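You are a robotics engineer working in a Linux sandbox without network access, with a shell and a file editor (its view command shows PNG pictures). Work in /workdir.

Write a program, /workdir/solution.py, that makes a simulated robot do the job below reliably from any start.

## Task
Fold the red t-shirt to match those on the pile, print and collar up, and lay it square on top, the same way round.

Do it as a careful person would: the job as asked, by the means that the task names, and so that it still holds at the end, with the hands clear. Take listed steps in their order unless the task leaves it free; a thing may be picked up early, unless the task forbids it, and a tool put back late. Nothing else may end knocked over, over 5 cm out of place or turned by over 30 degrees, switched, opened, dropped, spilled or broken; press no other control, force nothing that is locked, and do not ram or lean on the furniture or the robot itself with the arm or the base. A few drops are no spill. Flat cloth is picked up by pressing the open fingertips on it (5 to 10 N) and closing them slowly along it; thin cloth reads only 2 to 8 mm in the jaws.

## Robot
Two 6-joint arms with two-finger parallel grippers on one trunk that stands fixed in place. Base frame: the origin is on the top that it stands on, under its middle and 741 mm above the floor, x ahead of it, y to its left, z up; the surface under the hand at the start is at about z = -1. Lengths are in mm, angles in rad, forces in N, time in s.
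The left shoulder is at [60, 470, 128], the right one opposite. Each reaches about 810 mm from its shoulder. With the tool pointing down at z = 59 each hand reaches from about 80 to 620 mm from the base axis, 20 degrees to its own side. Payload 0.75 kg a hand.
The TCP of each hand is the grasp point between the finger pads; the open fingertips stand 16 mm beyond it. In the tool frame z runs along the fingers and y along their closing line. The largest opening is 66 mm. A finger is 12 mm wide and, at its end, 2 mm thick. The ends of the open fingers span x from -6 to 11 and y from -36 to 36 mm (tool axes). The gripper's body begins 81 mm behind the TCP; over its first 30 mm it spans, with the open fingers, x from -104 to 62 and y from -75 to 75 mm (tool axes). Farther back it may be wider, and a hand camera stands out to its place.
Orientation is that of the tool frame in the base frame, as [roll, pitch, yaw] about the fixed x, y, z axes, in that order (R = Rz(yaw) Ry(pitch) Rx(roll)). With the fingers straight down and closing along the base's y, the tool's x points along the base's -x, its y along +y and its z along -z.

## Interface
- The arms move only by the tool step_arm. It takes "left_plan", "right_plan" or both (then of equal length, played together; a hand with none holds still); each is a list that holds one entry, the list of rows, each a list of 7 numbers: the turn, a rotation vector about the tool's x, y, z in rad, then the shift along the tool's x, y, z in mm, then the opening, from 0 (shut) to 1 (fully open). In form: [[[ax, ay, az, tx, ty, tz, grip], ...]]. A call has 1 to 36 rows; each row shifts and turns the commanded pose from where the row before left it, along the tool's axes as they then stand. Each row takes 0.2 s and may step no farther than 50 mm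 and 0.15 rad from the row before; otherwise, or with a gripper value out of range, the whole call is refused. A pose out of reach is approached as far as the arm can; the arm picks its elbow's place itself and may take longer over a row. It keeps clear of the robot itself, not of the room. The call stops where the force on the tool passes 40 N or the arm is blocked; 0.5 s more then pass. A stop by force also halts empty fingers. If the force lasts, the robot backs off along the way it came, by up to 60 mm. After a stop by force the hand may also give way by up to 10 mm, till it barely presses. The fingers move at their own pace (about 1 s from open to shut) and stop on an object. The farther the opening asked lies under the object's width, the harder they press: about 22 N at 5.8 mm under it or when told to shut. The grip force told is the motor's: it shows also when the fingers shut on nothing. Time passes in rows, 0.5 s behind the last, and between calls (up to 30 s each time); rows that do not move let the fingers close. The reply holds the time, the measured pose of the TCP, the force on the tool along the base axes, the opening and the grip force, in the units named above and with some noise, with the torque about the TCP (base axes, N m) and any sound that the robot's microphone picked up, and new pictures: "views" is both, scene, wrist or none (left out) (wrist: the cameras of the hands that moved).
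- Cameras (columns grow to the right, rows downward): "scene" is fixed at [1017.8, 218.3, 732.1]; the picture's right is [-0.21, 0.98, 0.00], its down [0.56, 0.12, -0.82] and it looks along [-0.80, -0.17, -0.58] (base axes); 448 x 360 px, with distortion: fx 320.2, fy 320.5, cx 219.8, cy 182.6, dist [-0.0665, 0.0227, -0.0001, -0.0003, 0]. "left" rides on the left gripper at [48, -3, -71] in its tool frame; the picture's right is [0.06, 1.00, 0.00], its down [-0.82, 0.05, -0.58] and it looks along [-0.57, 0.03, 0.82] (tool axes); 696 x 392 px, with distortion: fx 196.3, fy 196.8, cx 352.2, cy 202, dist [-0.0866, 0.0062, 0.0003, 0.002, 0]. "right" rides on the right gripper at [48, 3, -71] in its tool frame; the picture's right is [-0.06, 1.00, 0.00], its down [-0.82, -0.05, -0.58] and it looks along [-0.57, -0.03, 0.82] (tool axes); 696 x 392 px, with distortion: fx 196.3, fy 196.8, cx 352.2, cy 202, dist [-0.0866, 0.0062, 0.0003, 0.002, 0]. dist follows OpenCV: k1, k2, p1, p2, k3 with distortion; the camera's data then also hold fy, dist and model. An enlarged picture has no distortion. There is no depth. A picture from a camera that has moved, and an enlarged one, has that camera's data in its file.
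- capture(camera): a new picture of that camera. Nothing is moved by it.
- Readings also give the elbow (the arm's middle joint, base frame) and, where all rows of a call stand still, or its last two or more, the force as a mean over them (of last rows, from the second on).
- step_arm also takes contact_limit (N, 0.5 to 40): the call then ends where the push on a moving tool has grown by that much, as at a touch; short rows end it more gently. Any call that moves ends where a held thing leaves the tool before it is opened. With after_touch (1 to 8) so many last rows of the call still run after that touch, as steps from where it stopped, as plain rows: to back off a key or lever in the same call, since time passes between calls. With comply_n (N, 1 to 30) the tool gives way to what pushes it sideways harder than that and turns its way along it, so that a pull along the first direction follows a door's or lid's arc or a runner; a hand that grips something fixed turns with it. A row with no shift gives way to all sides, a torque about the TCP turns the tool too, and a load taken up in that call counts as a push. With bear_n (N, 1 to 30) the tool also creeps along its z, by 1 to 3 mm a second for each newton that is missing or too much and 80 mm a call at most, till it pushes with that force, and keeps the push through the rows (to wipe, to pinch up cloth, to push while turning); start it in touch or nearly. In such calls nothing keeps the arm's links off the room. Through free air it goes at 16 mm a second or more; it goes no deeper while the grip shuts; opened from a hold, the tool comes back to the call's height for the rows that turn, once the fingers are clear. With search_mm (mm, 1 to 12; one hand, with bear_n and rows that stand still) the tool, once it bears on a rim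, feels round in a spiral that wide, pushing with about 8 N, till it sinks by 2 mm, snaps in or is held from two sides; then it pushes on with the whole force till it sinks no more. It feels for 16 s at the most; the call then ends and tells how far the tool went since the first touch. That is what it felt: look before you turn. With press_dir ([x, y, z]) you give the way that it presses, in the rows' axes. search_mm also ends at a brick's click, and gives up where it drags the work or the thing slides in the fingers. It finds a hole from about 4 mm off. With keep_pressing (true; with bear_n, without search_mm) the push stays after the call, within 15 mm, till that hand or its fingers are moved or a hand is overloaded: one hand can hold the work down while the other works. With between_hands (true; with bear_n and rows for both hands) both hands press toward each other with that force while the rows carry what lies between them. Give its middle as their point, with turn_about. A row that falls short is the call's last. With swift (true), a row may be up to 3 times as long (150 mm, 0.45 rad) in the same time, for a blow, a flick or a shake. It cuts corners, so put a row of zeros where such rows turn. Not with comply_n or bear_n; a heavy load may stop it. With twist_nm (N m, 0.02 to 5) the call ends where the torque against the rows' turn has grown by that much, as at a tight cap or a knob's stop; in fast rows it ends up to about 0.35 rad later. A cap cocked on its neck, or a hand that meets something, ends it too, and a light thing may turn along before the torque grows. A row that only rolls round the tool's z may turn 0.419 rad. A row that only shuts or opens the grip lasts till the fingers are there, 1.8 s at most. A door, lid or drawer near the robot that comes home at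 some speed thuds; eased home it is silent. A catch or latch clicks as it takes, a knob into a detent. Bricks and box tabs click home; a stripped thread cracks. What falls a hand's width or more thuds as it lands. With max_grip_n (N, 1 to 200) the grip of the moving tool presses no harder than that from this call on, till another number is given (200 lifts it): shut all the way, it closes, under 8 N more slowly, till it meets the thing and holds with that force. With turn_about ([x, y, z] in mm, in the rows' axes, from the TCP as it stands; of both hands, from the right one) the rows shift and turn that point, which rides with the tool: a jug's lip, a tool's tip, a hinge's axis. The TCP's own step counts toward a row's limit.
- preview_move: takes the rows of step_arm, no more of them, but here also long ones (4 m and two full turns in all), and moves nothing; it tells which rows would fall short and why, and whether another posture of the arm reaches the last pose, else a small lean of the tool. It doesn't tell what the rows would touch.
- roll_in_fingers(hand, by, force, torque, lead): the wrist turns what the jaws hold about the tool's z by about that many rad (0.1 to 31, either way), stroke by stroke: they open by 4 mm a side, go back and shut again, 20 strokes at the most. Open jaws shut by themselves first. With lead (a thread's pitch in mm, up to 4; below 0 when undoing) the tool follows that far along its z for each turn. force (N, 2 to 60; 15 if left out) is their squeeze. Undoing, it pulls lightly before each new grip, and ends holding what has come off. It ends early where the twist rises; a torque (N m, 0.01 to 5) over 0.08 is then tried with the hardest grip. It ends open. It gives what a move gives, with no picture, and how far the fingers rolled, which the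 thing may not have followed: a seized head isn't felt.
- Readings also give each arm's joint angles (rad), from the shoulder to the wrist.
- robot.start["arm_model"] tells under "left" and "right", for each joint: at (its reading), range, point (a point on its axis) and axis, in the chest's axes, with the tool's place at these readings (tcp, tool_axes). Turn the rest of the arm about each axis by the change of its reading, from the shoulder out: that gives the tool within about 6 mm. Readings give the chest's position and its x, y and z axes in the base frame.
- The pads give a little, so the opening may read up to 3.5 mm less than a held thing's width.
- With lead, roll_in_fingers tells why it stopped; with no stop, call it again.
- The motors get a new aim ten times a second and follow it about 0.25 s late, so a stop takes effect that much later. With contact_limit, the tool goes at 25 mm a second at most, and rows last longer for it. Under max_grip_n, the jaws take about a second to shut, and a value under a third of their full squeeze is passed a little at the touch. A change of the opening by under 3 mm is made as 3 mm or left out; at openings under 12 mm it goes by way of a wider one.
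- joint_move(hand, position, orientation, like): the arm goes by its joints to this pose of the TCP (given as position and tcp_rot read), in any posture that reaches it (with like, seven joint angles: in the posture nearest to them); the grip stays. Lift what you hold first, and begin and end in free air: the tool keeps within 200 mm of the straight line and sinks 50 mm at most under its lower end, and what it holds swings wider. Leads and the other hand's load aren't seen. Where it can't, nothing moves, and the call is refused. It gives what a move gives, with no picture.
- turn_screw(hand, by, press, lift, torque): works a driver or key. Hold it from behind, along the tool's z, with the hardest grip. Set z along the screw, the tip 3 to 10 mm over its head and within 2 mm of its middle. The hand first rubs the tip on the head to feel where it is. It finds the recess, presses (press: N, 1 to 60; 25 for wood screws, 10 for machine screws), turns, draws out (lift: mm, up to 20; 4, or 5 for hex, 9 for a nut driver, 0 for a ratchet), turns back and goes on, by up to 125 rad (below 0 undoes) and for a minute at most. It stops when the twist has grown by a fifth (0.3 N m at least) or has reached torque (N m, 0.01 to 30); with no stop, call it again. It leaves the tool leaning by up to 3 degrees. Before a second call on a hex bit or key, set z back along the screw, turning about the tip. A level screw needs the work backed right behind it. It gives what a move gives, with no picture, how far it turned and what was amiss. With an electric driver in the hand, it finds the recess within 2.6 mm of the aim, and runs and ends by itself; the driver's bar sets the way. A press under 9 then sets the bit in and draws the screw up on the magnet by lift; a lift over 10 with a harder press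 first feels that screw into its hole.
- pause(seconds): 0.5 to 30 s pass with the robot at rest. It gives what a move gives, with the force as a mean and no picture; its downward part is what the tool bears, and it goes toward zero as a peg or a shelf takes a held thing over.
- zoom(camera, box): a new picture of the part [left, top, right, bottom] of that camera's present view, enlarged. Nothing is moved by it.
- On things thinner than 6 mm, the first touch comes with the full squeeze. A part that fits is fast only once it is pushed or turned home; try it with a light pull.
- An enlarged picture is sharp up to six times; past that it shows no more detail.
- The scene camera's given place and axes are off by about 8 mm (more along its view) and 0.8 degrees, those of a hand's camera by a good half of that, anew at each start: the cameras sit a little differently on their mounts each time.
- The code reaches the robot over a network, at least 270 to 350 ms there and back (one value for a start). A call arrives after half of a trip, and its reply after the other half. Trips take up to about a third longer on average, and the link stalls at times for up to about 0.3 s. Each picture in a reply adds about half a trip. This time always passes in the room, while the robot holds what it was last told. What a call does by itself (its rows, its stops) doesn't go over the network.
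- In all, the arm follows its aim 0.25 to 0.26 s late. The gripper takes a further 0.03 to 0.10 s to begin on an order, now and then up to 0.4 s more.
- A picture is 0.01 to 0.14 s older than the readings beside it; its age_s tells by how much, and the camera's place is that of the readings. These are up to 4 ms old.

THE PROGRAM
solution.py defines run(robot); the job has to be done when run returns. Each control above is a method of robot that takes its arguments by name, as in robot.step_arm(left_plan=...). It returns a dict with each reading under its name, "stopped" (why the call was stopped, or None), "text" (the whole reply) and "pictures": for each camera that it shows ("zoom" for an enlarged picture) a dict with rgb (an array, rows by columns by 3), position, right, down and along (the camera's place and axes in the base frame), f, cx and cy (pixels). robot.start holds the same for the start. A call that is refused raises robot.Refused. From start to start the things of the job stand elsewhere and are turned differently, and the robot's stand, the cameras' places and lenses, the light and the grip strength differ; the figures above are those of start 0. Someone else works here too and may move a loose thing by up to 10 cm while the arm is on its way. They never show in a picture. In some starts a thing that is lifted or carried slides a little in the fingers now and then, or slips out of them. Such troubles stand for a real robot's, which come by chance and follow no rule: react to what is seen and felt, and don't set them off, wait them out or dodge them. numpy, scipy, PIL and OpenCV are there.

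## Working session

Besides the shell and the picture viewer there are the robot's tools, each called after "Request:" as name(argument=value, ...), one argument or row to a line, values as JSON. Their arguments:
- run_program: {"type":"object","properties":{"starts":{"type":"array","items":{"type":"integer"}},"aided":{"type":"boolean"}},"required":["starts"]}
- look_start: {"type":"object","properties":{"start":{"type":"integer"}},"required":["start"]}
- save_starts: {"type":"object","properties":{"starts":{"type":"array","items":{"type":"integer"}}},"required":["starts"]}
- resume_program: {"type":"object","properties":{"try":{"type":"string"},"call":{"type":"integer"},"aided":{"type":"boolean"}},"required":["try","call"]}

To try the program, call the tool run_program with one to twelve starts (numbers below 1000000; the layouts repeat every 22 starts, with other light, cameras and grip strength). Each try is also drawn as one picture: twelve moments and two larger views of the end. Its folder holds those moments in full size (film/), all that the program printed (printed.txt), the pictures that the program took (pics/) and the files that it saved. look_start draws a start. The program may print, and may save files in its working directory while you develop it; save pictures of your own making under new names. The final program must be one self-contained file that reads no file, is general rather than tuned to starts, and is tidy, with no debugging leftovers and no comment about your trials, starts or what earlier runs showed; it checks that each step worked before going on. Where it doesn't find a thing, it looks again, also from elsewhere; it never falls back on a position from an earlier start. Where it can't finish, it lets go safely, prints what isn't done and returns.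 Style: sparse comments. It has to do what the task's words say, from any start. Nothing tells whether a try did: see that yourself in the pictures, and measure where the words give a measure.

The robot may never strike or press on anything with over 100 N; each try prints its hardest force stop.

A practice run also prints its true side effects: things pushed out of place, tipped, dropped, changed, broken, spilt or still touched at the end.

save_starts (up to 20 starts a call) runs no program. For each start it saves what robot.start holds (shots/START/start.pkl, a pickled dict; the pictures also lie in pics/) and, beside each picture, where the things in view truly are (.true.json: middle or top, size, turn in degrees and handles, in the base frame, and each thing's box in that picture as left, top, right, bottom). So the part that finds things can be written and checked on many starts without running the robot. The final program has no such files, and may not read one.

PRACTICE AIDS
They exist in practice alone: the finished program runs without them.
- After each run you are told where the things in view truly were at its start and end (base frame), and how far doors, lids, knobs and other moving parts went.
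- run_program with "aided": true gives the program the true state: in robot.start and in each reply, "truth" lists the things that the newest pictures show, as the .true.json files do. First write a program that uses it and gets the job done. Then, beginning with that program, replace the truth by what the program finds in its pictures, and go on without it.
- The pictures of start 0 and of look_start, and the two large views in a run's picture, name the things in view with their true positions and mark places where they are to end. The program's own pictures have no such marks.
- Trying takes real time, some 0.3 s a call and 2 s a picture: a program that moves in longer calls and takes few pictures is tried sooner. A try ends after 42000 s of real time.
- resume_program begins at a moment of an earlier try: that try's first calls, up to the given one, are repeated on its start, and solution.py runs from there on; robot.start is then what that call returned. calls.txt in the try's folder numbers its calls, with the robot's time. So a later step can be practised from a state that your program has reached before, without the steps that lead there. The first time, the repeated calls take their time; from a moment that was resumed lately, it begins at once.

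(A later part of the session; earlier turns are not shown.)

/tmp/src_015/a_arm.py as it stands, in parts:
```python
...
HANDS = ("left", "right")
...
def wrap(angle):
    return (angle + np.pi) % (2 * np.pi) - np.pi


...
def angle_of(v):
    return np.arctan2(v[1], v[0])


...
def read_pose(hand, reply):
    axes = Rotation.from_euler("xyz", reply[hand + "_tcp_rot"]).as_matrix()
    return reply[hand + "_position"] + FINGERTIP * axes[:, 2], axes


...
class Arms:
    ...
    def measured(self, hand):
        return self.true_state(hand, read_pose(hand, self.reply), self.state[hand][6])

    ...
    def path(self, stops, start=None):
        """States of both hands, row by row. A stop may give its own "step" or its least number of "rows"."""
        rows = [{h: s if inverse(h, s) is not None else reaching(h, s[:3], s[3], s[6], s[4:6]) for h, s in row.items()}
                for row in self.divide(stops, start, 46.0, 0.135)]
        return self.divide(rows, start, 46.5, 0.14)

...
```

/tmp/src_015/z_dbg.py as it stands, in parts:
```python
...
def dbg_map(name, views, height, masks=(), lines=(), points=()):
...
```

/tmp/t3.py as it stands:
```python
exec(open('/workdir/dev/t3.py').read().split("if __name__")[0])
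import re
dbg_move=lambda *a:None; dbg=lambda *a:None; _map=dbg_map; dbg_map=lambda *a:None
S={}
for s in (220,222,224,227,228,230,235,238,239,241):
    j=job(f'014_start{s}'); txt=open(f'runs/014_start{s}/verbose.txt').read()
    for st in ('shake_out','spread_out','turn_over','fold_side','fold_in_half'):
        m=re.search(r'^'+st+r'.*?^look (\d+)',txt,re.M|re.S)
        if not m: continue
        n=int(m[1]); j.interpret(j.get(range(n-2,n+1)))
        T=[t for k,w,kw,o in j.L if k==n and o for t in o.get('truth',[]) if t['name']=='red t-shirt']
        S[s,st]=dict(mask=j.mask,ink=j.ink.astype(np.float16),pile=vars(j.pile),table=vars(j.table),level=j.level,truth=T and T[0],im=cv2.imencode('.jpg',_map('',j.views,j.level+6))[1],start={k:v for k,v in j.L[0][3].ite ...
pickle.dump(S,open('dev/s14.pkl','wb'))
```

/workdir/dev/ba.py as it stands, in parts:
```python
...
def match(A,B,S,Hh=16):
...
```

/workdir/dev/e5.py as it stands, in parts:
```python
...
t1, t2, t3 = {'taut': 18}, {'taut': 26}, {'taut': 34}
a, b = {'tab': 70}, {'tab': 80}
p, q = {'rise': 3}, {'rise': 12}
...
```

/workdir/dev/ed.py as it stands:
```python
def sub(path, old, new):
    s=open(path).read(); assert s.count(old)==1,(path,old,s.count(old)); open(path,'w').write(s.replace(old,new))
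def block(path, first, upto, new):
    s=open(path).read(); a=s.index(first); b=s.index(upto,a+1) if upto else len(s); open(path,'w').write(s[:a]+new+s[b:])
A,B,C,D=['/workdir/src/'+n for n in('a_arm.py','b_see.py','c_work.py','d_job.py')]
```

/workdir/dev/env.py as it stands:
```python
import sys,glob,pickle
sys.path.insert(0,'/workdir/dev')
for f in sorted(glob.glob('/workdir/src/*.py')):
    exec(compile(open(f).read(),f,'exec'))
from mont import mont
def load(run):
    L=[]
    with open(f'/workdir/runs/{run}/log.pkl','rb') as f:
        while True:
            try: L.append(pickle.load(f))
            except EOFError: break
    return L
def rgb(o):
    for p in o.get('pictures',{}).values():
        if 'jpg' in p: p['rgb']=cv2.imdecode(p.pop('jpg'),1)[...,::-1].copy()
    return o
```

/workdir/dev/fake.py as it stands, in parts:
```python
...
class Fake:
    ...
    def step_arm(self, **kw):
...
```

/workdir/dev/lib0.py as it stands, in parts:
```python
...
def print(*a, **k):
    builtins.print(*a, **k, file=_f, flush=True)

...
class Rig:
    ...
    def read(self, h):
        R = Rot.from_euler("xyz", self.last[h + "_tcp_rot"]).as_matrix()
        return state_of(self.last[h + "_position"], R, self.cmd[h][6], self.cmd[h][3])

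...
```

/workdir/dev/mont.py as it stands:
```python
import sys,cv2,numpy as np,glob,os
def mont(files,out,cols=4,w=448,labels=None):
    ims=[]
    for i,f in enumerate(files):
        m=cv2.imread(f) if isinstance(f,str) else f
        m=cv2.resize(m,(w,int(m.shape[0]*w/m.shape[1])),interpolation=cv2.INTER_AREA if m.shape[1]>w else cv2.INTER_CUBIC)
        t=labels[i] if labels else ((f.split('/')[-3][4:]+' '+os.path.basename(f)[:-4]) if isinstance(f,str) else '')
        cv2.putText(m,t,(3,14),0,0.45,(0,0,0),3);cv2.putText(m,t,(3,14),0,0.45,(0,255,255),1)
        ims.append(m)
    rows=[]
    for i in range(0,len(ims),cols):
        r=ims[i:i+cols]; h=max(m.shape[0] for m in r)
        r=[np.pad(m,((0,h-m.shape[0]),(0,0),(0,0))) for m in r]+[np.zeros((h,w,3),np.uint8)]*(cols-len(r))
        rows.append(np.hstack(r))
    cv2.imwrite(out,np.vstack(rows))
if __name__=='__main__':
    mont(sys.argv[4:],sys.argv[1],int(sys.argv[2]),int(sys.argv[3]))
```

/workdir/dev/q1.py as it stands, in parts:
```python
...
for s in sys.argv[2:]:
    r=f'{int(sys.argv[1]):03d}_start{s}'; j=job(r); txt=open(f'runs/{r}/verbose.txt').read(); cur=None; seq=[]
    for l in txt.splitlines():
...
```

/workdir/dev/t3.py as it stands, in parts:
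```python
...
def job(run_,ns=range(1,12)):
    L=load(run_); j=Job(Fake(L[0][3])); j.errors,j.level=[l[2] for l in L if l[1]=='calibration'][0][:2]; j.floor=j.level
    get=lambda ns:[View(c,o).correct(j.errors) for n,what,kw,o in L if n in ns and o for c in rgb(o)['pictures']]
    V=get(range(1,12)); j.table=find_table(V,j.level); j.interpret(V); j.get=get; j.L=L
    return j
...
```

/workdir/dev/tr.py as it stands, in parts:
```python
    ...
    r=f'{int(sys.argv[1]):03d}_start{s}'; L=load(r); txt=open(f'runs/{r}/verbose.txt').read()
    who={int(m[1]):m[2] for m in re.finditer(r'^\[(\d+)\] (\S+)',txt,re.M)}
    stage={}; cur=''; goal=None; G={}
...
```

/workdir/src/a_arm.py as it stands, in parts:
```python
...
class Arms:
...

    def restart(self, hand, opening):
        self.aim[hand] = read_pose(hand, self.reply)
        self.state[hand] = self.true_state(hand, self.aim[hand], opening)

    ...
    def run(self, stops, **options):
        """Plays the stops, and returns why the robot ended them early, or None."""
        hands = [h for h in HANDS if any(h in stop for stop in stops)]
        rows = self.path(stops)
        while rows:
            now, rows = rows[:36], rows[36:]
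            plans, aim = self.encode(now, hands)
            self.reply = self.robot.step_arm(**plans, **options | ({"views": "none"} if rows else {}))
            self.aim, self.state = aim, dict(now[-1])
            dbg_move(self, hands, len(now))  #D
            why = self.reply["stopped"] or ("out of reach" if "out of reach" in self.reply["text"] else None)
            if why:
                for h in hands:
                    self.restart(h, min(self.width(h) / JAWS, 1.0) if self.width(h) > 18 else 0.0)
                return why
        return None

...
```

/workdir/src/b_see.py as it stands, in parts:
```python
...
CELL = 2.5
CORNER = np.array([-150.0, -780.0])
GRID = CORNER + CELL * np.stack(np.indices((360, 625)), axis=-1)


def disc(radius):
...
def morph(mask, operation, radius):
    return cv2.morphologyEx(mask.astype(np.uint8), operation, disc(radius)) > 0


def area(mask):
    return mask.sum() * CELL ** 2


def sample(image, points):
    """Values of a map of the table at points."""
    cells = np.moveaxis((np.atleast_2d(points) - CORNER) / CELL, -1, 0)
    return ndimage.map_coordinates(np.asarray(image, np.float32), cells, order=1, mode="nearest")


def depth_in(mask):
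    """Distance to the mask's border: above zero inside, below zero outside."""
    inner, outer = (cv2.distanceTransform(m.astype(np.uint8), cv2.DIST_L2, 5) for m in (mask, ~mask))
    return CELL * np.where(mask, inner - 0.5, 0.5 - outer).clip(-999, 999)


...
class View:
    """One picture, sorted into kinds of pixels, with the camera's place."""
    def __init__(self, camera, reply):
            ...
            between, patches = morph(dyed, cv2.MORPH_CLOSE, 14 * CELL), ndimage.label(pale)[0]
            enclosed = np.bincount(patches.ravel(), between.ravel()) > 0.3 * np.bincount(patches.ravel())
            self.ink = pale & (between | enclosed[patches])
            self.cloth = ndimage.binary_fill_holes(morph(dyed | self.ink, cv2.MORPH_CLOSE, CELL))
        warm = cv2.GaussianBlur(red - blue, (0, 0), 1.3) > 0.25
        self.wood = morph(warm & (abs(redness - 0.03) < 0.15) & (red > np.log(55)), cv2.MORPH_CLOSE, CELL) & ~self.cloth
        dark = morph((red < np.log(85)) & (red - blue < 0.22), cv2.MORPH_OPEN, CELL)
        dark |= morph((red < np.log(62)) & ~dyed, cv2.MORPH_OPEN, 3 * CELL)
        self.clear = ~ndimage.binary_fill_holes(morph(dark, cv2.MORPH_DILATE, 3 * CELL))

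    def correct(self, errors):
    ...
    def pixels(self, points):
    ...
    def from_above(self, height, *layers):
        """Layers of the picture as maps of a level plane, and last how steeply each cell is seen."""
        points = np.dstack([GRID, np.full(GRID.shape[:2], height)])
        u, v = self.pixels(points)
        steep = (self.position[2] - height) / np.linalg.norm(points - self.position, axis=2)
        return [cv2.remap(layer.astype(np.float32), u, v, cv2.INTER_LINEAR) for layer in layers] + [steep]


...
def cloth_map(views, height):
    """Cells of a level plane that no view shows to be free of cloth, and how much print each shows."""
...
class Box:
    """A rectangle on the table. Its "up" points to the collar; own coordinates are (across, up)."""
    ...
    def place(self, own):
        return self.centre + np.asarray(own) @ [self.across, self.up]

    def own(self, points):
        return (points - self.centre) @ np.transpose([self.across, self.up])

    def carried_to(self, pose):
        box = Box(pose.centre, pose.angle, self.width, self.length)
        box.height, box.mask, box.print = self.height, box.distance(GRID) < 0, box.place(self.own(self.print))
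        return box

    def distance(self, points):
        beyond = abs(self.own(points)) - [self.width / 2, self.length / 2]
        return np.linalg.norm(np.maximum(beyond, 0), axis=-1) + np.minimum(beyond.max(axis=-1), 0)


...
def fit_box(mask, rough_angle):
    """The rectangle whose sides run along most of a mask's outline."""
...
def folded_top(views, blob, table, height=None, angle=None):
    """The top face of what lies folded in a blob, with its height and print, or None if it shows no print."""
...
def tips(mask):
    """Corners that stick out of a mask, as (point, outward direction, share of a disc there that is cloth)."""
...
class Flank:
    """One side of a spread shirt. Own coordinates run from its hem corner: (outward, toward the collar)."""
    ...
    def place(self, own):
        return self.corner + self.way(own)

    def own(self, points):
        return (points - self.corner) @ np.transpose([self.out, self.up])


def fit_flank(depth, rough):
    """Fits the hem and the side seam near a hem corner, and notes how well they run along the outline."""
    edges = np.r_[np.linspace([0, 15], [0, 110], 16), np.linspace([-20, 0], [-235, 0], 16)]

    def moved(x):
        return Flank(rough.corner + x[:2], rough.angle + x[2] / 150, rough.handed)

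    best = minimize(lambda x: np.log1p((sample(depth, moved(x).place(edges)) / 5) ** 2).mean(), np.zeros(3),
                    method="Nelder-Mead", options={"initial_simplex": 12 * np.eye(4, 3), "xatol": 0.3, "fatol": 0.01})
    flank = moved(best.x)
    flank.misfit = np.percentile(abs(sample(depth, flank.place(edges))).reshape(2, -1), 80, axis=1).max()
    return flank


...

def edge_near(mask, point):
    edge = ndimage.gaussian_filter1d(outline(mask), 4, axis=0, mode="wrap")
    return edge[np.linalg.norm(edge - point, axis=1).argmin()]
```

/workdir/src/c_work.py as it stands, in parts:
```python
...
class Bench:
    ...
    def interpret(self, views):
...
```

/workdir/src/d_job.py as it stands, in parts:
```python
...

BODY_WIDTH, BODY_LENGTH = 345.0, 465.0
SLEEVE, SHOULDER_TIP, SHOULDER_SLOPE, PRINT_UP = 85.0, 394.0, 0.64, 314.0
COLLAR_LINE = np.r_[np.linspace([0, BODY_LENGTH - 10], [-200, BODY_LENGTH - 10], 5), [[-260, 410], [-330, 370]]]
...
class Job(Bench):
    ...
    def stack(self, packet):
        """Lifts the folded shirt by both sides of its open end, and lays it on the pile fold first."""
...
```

```bash
cd /workdir && rm -rf /tmp/src_016 && cp -r src /tmp/src_016 && python3 - <<'E'
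import sys; sys.path.insert(0,'dev')
from ed import *
# ---- arms
sub(A,"""    def restart(self, hand, opening):""","""    def lag(self, hand):
        return (self.state[hand] - self.measured(hand))[:3]

    def restart(self, hand, opening):""")
sub(A,"""            self.reply = self.robot.step_arm(**plans, **options | ({"views": "none"} if rows else {}))
""","""            try:
                self.reply = self.robot.step_arm(**plans, **options | ({"views": "none"} if rows else {}))
            except self.robot.Refused as refusal:
                return f"refused: {refusal}"
""")
# ---- pictures
sub(B,"""GRID = CORNER + CELL * np.stack(np.indices((360, 625)), axis=-1)
""","""GRID = CORNER + CELL * np.stack(np.indices((360, 625)), axis=-1)
FINGER = np.array([[x * (10.5 + 0.25 * back), y * (4 + 0.5 * back), -back] for x in (1, -1) for y in (0, 1) for back in (-1, 30, 70)])
""")
sub(B,"""        self.clear = ~ndimage.binary_fill_holes(morph(dark, cv2.MORPH_DILATE, 3 * CELL))
""","""        hidden = ndimage.binary_fill_holes(morph(dark, cv2.MORPH_DILATE, 3 * CELL)).astype(np.uint8)
        for side in (1, -1) if camera in HANDS else ():
            point, axes = read_pose(camera, reply)
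            finger = point + (FINGER + [0, reply[camera + "_gripper_width"] / 2, 0]) * [1, side, 1] @ axes.T
            cv2.fillConvexPoly(hidden, cv2.convexHull(np.transpose(self.pixels(finger)).astype(np.int32)), 1)
        self.clear = hidden == 0
""")
block(B,"def fit_flank(","def edge_near(",'''def fit_flank(mask, rough):
    """Fits the hem and the side seam near a hem corner, and measures the shirt from there."""
    depth = depth_in(mask)
    edges = np.r_[np.linspace([0, 15], [0, 110], 16), np.linspace([-20, 0], [-190, 0], 16)]

    def moved(x):
        return Flank(rough.corner + x[:2], rough.angle + x[2] / 150, rough.handed)

    best = minimize(lambda x: np.log1p((sample(depth, moved(x).place(edges)) / 5) ** 2).mean(), np.zeros(3),
                    method="Nelder-Mead", options={"initial_simplex": 12 * np.eye(4, 3), "xatol": 0.3, "fatol": 0.01})
    flank = moved(best.x)
    out, up = flank.own(GRID[mask]).T
    flank.width = -np.median([out[abs(up - rung) < 5].min(initial=0) for rung in range(25, 100, 15)])
    flank.length = up[abs(out + 140) < 60].max(initial=0)
    misfit = np.percentile(abs(sample(depth, flank.place(edges))).reshape(2, -1), 80, axis=1).max()
    hem = abs(sample(depth, flank.place(np.linspace([-20, 0], [25 - flank.width, 0], 20)))).max()
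    sleeve = area((out > 22) & (up > 120)) > 700
    flank.straight = misfit < 9 and hem < 20
    flank.whole = flank.straight and sleeve and flank.length > BODY_LENGTH - 85
    flank.doubt = misfit + abs(flank.width - BODY_WIDTH) / 5 + 8 * (not sleeve) + 20 * (np.percentile(up, 1) < -15)
    return flank


def flanks(mask):
    """Sides of a mask that may be a straight hem and seam, the likeliest first."""
    found = [fit_flank(mask, Flank(point, angle_of(outward) - handed * 0.75 * np.pi, handed))
             for (point, outward, _), handed in itertools.product(tips(mask), (1, -1))]
    return sorted((f for f in found if f.straight and 185 < f.width < 375 and f.length > max(220, 490 - f.width)),
                  key=lambda f: f.doubt)


def flank_of(mask, box, handed):
    """One side of a shirt that fills a box. Where its hem corner is untidy, the box's side stands in for it."""
    out, up = Flank(box.centre, box.angle, handed).own(GRID[mask]).T
    hem = np.percentile(up, 1)
    rough = Flank(box.place([-handed * np.percentile(out[up < hem + 130], 99), hem]), box.angle, handed)
    rough.whole = False
    flank = fit_flank(mask, rough)
    return flank if flank.straight and abs(flank.angle - box.angle) < 0.25 else rough


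''')
sub(D,"BODY_WIDTH, BODY_LENGTH = 345.0, 465.0\nSLEEVE, SHOULDER_TIP, SHOULDER_SLOPE, PRINT_UP = 85.0, 394.0,","BODY_WIDTH, BODY_LENGTH = 335.0, 465.0\nSLEEVE, SHOULDER_TIP, SHOULDER_SLOPE, PRINT_UP = 85.0, 397.0,")
E
cat > dev/mk.py <<'E'
"""python3 dev/mk.py run starts : cache masks of all looks"""
exec(open('/workdir/dev/t3.py').read().split("if __name__")[0])
import re
dbg=lambda *a:None; dbg_map=lambda *a:None
for d in sys.argv[1:]:
    r=d.split('/')[-1]; j=job(r); txt=open(f'runs/{r}/verbose.txt').read(); cur='start'; laid=None; out=[]
    for l in txt.splitlines():
        w=l.split()[0] if l.split() else ''
        if w in 'shake_out draw_in spread_out turn_over fold_side fold_in_half stack'.split(): cur=w
        if w in('turn_over','spread_out'):
            m=re.search(r'\[ *([-\d.]+) +([-\d.]+) *\] ([-\d.]+)',l); laid=np.radians(float(m[3]))+np.pi*(w=='spread_out')
        m=re.match(r'look (\d+)',l)
        if m and cur and cur!='stack':
            n=int(m[1])
            try: j.interpret(j.get((n-2,n-1,n)))
            except Setback: continue
            T=[t for l in j.L if l[0]==n and l[3] for t in l[3].get('truth',[]) if t['name']=='red t-shirt']
            out.append(dict(n=n,stage=cur,laid=laid,mask=j.mask,ink=j.ink.astype(np.float16),pile=vars(j.pile),table=vars(j.table),level=j.level,truth=T[0] if T else None)); cur=None
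    pickle.dump(out,open(f'runs/{r}/masks.pkl','wb'))
E
ls -d runs/016_* runs/015_* | xargs -P2 -n12 python3 dev/mk.py
cat > dev/q2.py <<'E'
exec(open('/workdir/dev/env.py').read())
for f in sorted(glob.glob(f'runs/{sys.argv[1]}_*/masks.pkl')):
    R=[]
    for m in pickle.load(open(f,'rb')):
        side=np.sign(m['pile']['centre'][1]); M=m['mask']
        err=lambda f: round(np.linalg.norm(np.array(m['truth']['own_corners'])[:2,:2]-f.corner,axis=1).min()) if m['truth'] else '?'
        if m['stage'] in('shake_out','draw_in','start'):
            F=flanks(M); R.append(f"{m['stage'][:2]}:"+(f"e{err(F[0])},w{F[0].width:.0f},l{F[0].length:.0f},d{F[0].doubt:.0f}{'W'*int(F[0].whole)}" if F else '-'))
        elif m['stage'] in('spread_out','turn_over'):
            F=flank_of(M,fit_box(M,m['laid']),-side); R.append(f"{m['stage'][:2]}:e{err(F)},a{np.degrees(wrap(F.angle-m['laid'])):.0f}"+(f",w{F.width:.0f},l{F.length:.0f}{'W'*int(F.whole)}" if hasattr(F,'width') else ''))
    print(f[14:17],*R[1:] if R[0]=='st:-' else R)
E
python3 dev/q2.py '01[56]'
```

```text
330 sh:e14,w348,l308,d5 sp:e34,a1,w366,l406 tu:e85,a-2,w233,l446 sh:e37,w207,l435,d33W sh:- dr:e165,w333,l366,d10 sp:e267,a-3
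331 sh:e15,w344,l305,d5 sp:e12,a0 tu:e69,a6,w256,l459W
333 sh:e3,w344,l304,d3 sp:e30,a1,w336,l427W tu:e98,a8,w250,l459W
334 sh:e14,w345,l309,d4 sp:e24,a2 tu:e84,a7,w247,l463W
336 sh:e4,w348,l302,d4 sp:e27,a2,w351,l422 tu:e78,a1 sh:- sh:e6,w348,l351,d5 sp:e33,a2,w344,l411
337 sh:e8,w349,l309,d5 sp:e14,a0,w341,l381 tu:e78,a3,w266,l465
339 sh:e14,w338,l324,d4 sp:e15,a6,w336,l431W
341 sh:e23,w348,l305,d4 sp:e19,a3,w336,l379 tu:e106,a2,w217,l445 sh:- sh:e30,w315,l465,d7W tu:e58,a2
342 dr:- sh:e18,w347,l301,d4 sp:e51,a-1,w341,l434 tu:e83,a6,w250,l458W
344 sh:e11,w340,l299,d3 sp:e17,a-1,w339,l365 tu:e92,a3,w245,l454
346 sh:e10,w348,l309,d4 sp:e18,a2,w352,l439 tu:e31,a0,w231,l454 dr:e34,w216,l422,d35 dr:e366,w247,l395,d32 sh:- sh:e10,w343,l312,d3
347 sh:e4,w346,l308,d3 sp:e14,a6,w341,l391W tu:e86,a6,w254,l461W
440 sh:e16,w349,l308,d7 sp:e17,a-3,w341,l447 tu:e6,a-2,w257,l450W
441 sh:e6,w339,l303,d2 sp:e14,a3,w344,l400 tu:e5,a-6,w243,l454W sh:e13,w306,l424,d16 sp:e9,a-1,w333,l376 tu:e4,a-8,w253,l454W
443 sh:e22,w346,l305,d5 sp:e22,a-5,w338,l433 tu:e60,a-16,w222,l436W sh:e45,w303,l413,d8W sp:e46,a8,w322,l438 tu:e59,a-8,w265,l456W
444 sh:e14,w346,l308,d5 sp:e11,a-2,w336,l368 tu:e5,a-7,w252,l466W
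446 sh:e6,w348,l303,d4 sp:e17,a4,w342,l376 tu:e13,a-8,w249,l460W sh:e6,w253,l427,d18W sh:- sh:-
447 sh:e7,w346,l307,d3 sp:e6,a-1,w337,l408W tu:e10,a-3,w254,l469W
449 dr:e79,w203,l364,d42 sh:e9,w345,l334,d5 sp:e20,a1,w339,l447 tu:e20,a4,w288,l456W tu:e12,a8,w247,l479W
451 sh:e9,w346,l302,d7 sp:e31,a-2,w340,l445W tu:e5,a-1
452 sh:e12,w350,l315,d4 sp:e31,a-7,w349,l437 tu:e18,a-0,w257,l466W
453 sh:e8,w347,l329,d4 sp:e7,a-1,w341,l437 tu:e21,a5,w280,l470W tu:e12,a7,w251,l476W
458 sh:- sh:- sh:- sh:e77,w344,l457,d3W sp:e78,a-2 tu:e71,a-13,w284,l404 tu:e61,a-12,w278,l411
460 sh:e2,w348,l298,d4 sp:e18,a-2,w343,l444 tu:e13,a-4,w266,l462W
```

```bash
cd /workdir && python3 - <<'E'
exec(open('/workdir/dev/env.py').read())
for r,st in(('016_start451','turn_over'),('015_start331','spread_out'),('015_start334','spread_out')):
    m=[m for m in pickle.load(open(f'runs/{r}/masks.pkl','rb')) if m['stage']==st][0]; M=m['mask']; b=fit_box(M,m['laid'])
    rough=flank_of(M,b,-1); f=fit_flank(M,rough); d=depth_in(M)
    print(np.degrees(f.angle-b.angle).round(),rough.own(f.corner).round(),f.width,f.straight,sample(d,f.place(np.linspace([0,15],[0,110],10))).round(),sample(d,f.place(np.linspace([-20,0],[25-f.width,0],12))).round())
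E
```

```text
9.0 [14. 21.] 266.23226849731896 False [-18. -10.  -4.  -1.  -1.  -0.   3.   5.   7.   7.] [-29. -28. -25. -12.   1.  10.   6.   3.  -1.  -5. -10.  -7.]
2.0 [4. 2.] 344.02845309963277 False [-23. -15.  -7.  -3.  -2.   1.   3.   4.   6.   9.] [-21. -13.  -3.   3.   3.   1.  -0.  -1.  -2.  -3.  -5.  -7.]
1.0 [ 2. -1.] 342.941257931841 False [-20. -13.  -6.  -3.  -2.   2.   3.   5.   8.  10.] [-22. -16.  -2.   3.   3.   2.  -1.  -1.  -2.   1.  -1.  -4.]
```

```bash
cd /workdir && python3 - <<'E'
exec(open('/workdir/dev/t3.py').read().split("if __name__")[0])
ims=[];labs=[]
for r,n in(('016_start451',42),('016_start447',51),('016_start453',58)):
    j=job(r); V=j.get((n-2,n-1,n)); j.interpret(V)
    ims.append(dbg_map('',V,j.level+6,[j.mask],[j.pile])); labs.append(r)
    seen=sum((lambda c,s:(c>.99)*np.clip((s-.35)/.3,0,1))(*v.from_above(j.level+6,v.clear)) for v in V if v.camera!='scene')
    ims.append(cv2.resize(cv2.applyColorMap((seen*80).clip(0,255).astype(np.uint8),cv2.COLORMAP_JET),None,fx=2,fy=2)); labs.append('seen')
mont(ims,'/workdir/pics/a.png',2,800,labs)
E
```

```text
look 0 area 29225.0 pile [322. 451.] 180.0 205 222 38 [ -3. -58.]
look 0 area 124362.5 pile [320. 449.] 180.0 210 228 38 [  0. -61.]
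look 0 area 28693.75 pile [301. 174.] -165.0 201 225 36 [ -1. -60.]
look 0 area 126425.0 pile [287. 268.] -186.0 206 226 36 [ -1. -59.]
look 0 area 28250.0 pile [ 156. -246.] -35.0 206 224 36 [ -4. -58.]
look 0 area 132943.75 pile [ 156. -246.] -35.0 206 224 36 [ -4. -58.]
```

View /workdir/pics/a.png

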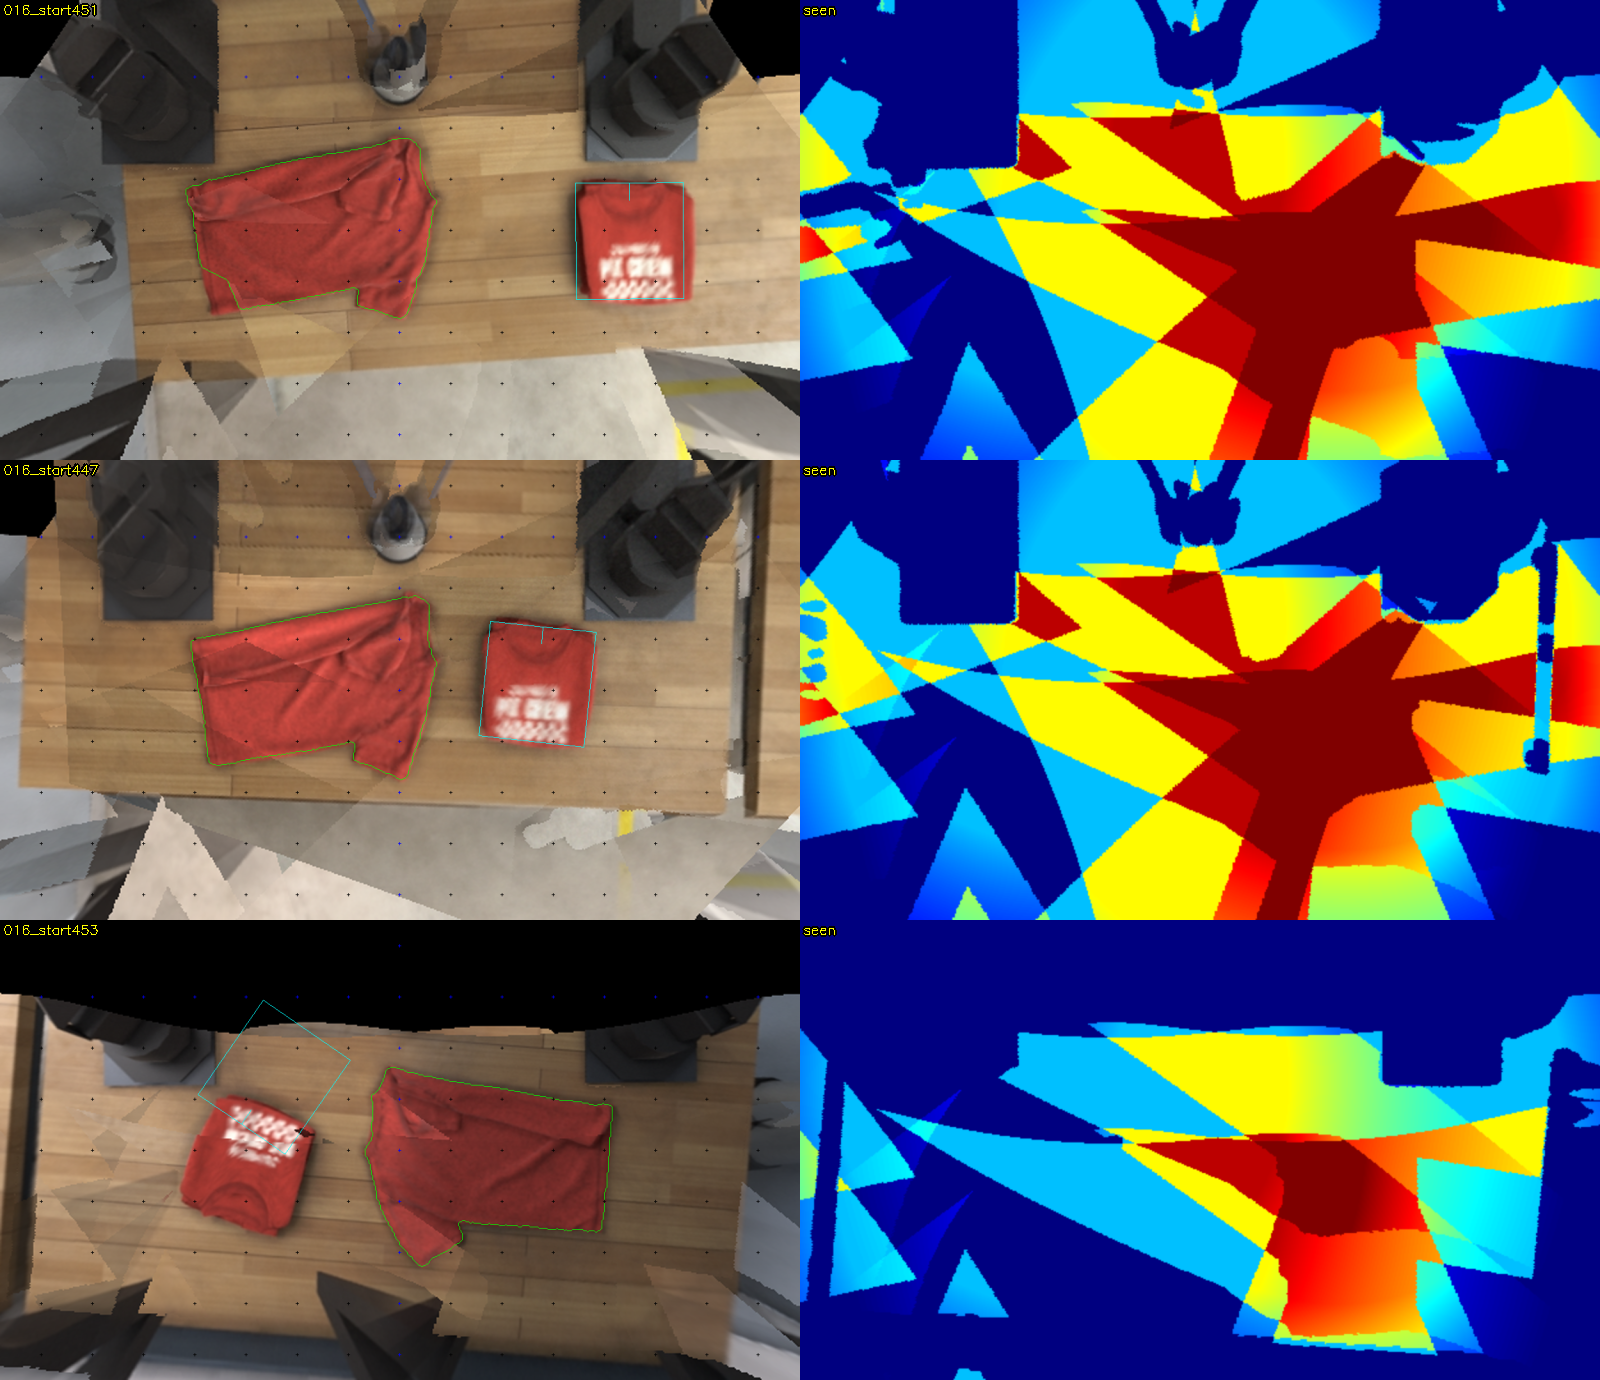

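```bash
cd /workdir && python3 - <<'E'
import sys; sys.path.insert(0,'dev')
from ed import *
sub(B,"for back in (-1, 30, 70)])","for back in (-1, 55)])")
exec(open('/workdir/dev/t3.py').read().split("if __name__")[0])
ims=[];labs=[]
for r,n in(('016_start451',42),):
    j=job(r); V=j.get((n-2,n-1,n)); j.interpret(V)
    o=[l[3] for l in j.L if l[0]==n and l[3]][0]
    for c in HANDS:
        v=View(c,o); p,ax=read_pose(c,o)
        for s in (1,-1):
            L=(p+(FINGER+[0,33,0])*[1,s,1]@ax.T-v.position)@v.axes; print(c,s,(((L[:,:2]/L[:,2:])**2).sum(1)).max().round(1))
    ims.append(dbg_map('',V,j.level+6,[j.mask],[j.pile])); labs.append(r)
    seen=sum((lambda c,s:(c>.99)*np.clip((s-.35)/.3,0,1))(*v.from_above(j.level+6,v.clear)) for v in V if v.camera!='scene')
    ims.append(cv2.resize(cv2.applyColorMap((seen*60).clip(0,255).astype(np.uint8),cv2.COLORMAP_JET),None,fx=2,fy=2)); labs.append('seen')
mont(ims,'/workdir/pics/a.png',2,600,labs)
E
```

```text
look 0 area 28212.5 pile [322. 451.] 180.0 205 222 38 [ -3. -58.]
look 0 area 127781.25 pile [320. 449.] 180.0 210 228 38 [  0. -61.]
left 1 2.5
left -1 2.9
right 1 2.8
right -1 2.5
```

View /workdir/pics/a.png

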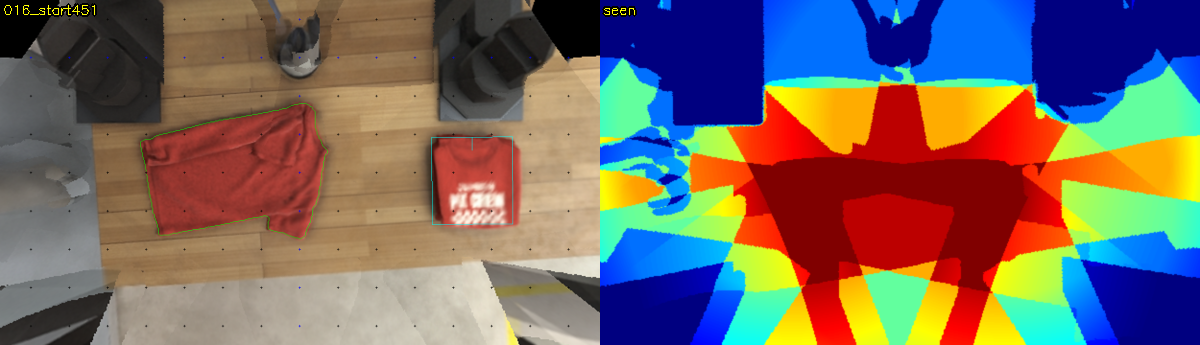

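```bash
cd /workdir && cat > dev/q3.py <<'E'
"""inspection against truth"""
exec(open('/workdir/dev/t3.py').read().split("if __name__")[0])
import re
dbg=lambda *a:None
I=lambda a:str(np.round(a).astype(int).tolist()).replace(' ','')
def looks(txt):
    out=[];ns=[]
    for l in txt.splitlines():
        m=re.match(r'\[(\d+)\] (\S+)',l)
        if m: ns=ns+[int(m[1])] if m[2].startswith('tour') else []
        if l.startswith('look'): out.append(['',ns]); ns=[]
        if l.startswith(('stack','TOP')): out[-1][0]=l[:3]
    return out
ims=[];labs=[]
for s in sys.argv[2:]:
    r=f'{int(sys.argv[1]):03d}_start{s}'; j=job(r); txt=open(f'runs/{r}/verbose.txt').read(); K=looks(txt)
    def tr(n):
        T=[t for l in j.L if l[0] in n and l[3] for t in l[3]['truth']]; p=max([t for t in T if 'fold' in t['name']],key=lambda t:t['centre'][2])
        return Box(p['centre'][:2],np.radians(p['yaw']+90),215,244),[t for t in T if t['name']=='red t-shirt'][-1]
    a=[k[1] for k in K if k[0]=='sta'][-1]; b=[k[1] for k in K if k[0]=='TOP'][-1]
    P0,_=tr(a); j.pile=j.pile.carried_to(P0); j.interpret(j.get(a)); pile=j.pile; P,t=tr(b)
    V=j.get(b); cloth=cloth_map(V,j.level+6)[0]; top=folded_top(V,cloth&(pile.distance(GRID)<80),j.level,angle=pile.angle)
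    print(s,'my pile',I(P0.own(pile.centre)),round(np.degrees(wrap(pile.angle-P0.angle))),'moved',I(P0.own(P.centre)),round(np.degrees(P.angle-P0.angle)),'top',I(P.own(top.centre)),round(np.degrees(wrap(top.angle-P.angle))),round(top.width),round(top.length),'true',I(P.own(np.array(t['corners'])[:,:2]).mean(0)))
    im=dbg_map('',V,top.height-6,[top.mask],[P],[c[:2] for c in t['corners']]); i,k=((P.centre-CORNER)/CELL*2).astype(int); ims.append(im[i-135:i+135,k-135:k+135]); labs.append(s)
mont(ims,'/workdir/pics/a.png',4,400,labs)
E
python3 dev/q3.py 16 440 444 447 449 451 452 453 460
```

```text
440 my pile [3,1] -1 moved [-3,1] 0 top [12,0] 6 215 210 true [10,-5]
444 my pile [0,7] -1 moved [-2,1] 0 top [6,-5] 5 218 230 true [2,-14]
447 my pile [-2,3] -2 moved [-27,13] 3 top [5,-10] 2 217 222 true [5,-18]
449 my pile [1,-13] -3 moved [-2,1] 1 top [-2,-21] 1 211 204 true [-8,-13]
451 my pile [4,1] -1 moved [0,1] 0 top [4,-12] -2 218 218 true [-8,-9]
452 my pile [5,-2] -1 moved [-13,6] 3 top [9,-11] 3 220 222 true [0,-10]
453 my pile [0,1] -2 moved [-8,2] 3 top [0,0] -1 223 224 true [2,-2]
460 my pile [1,-4] -2 moved [0,0] 0 top [-3,-23] 7 203 195 true [-7,-17]
```

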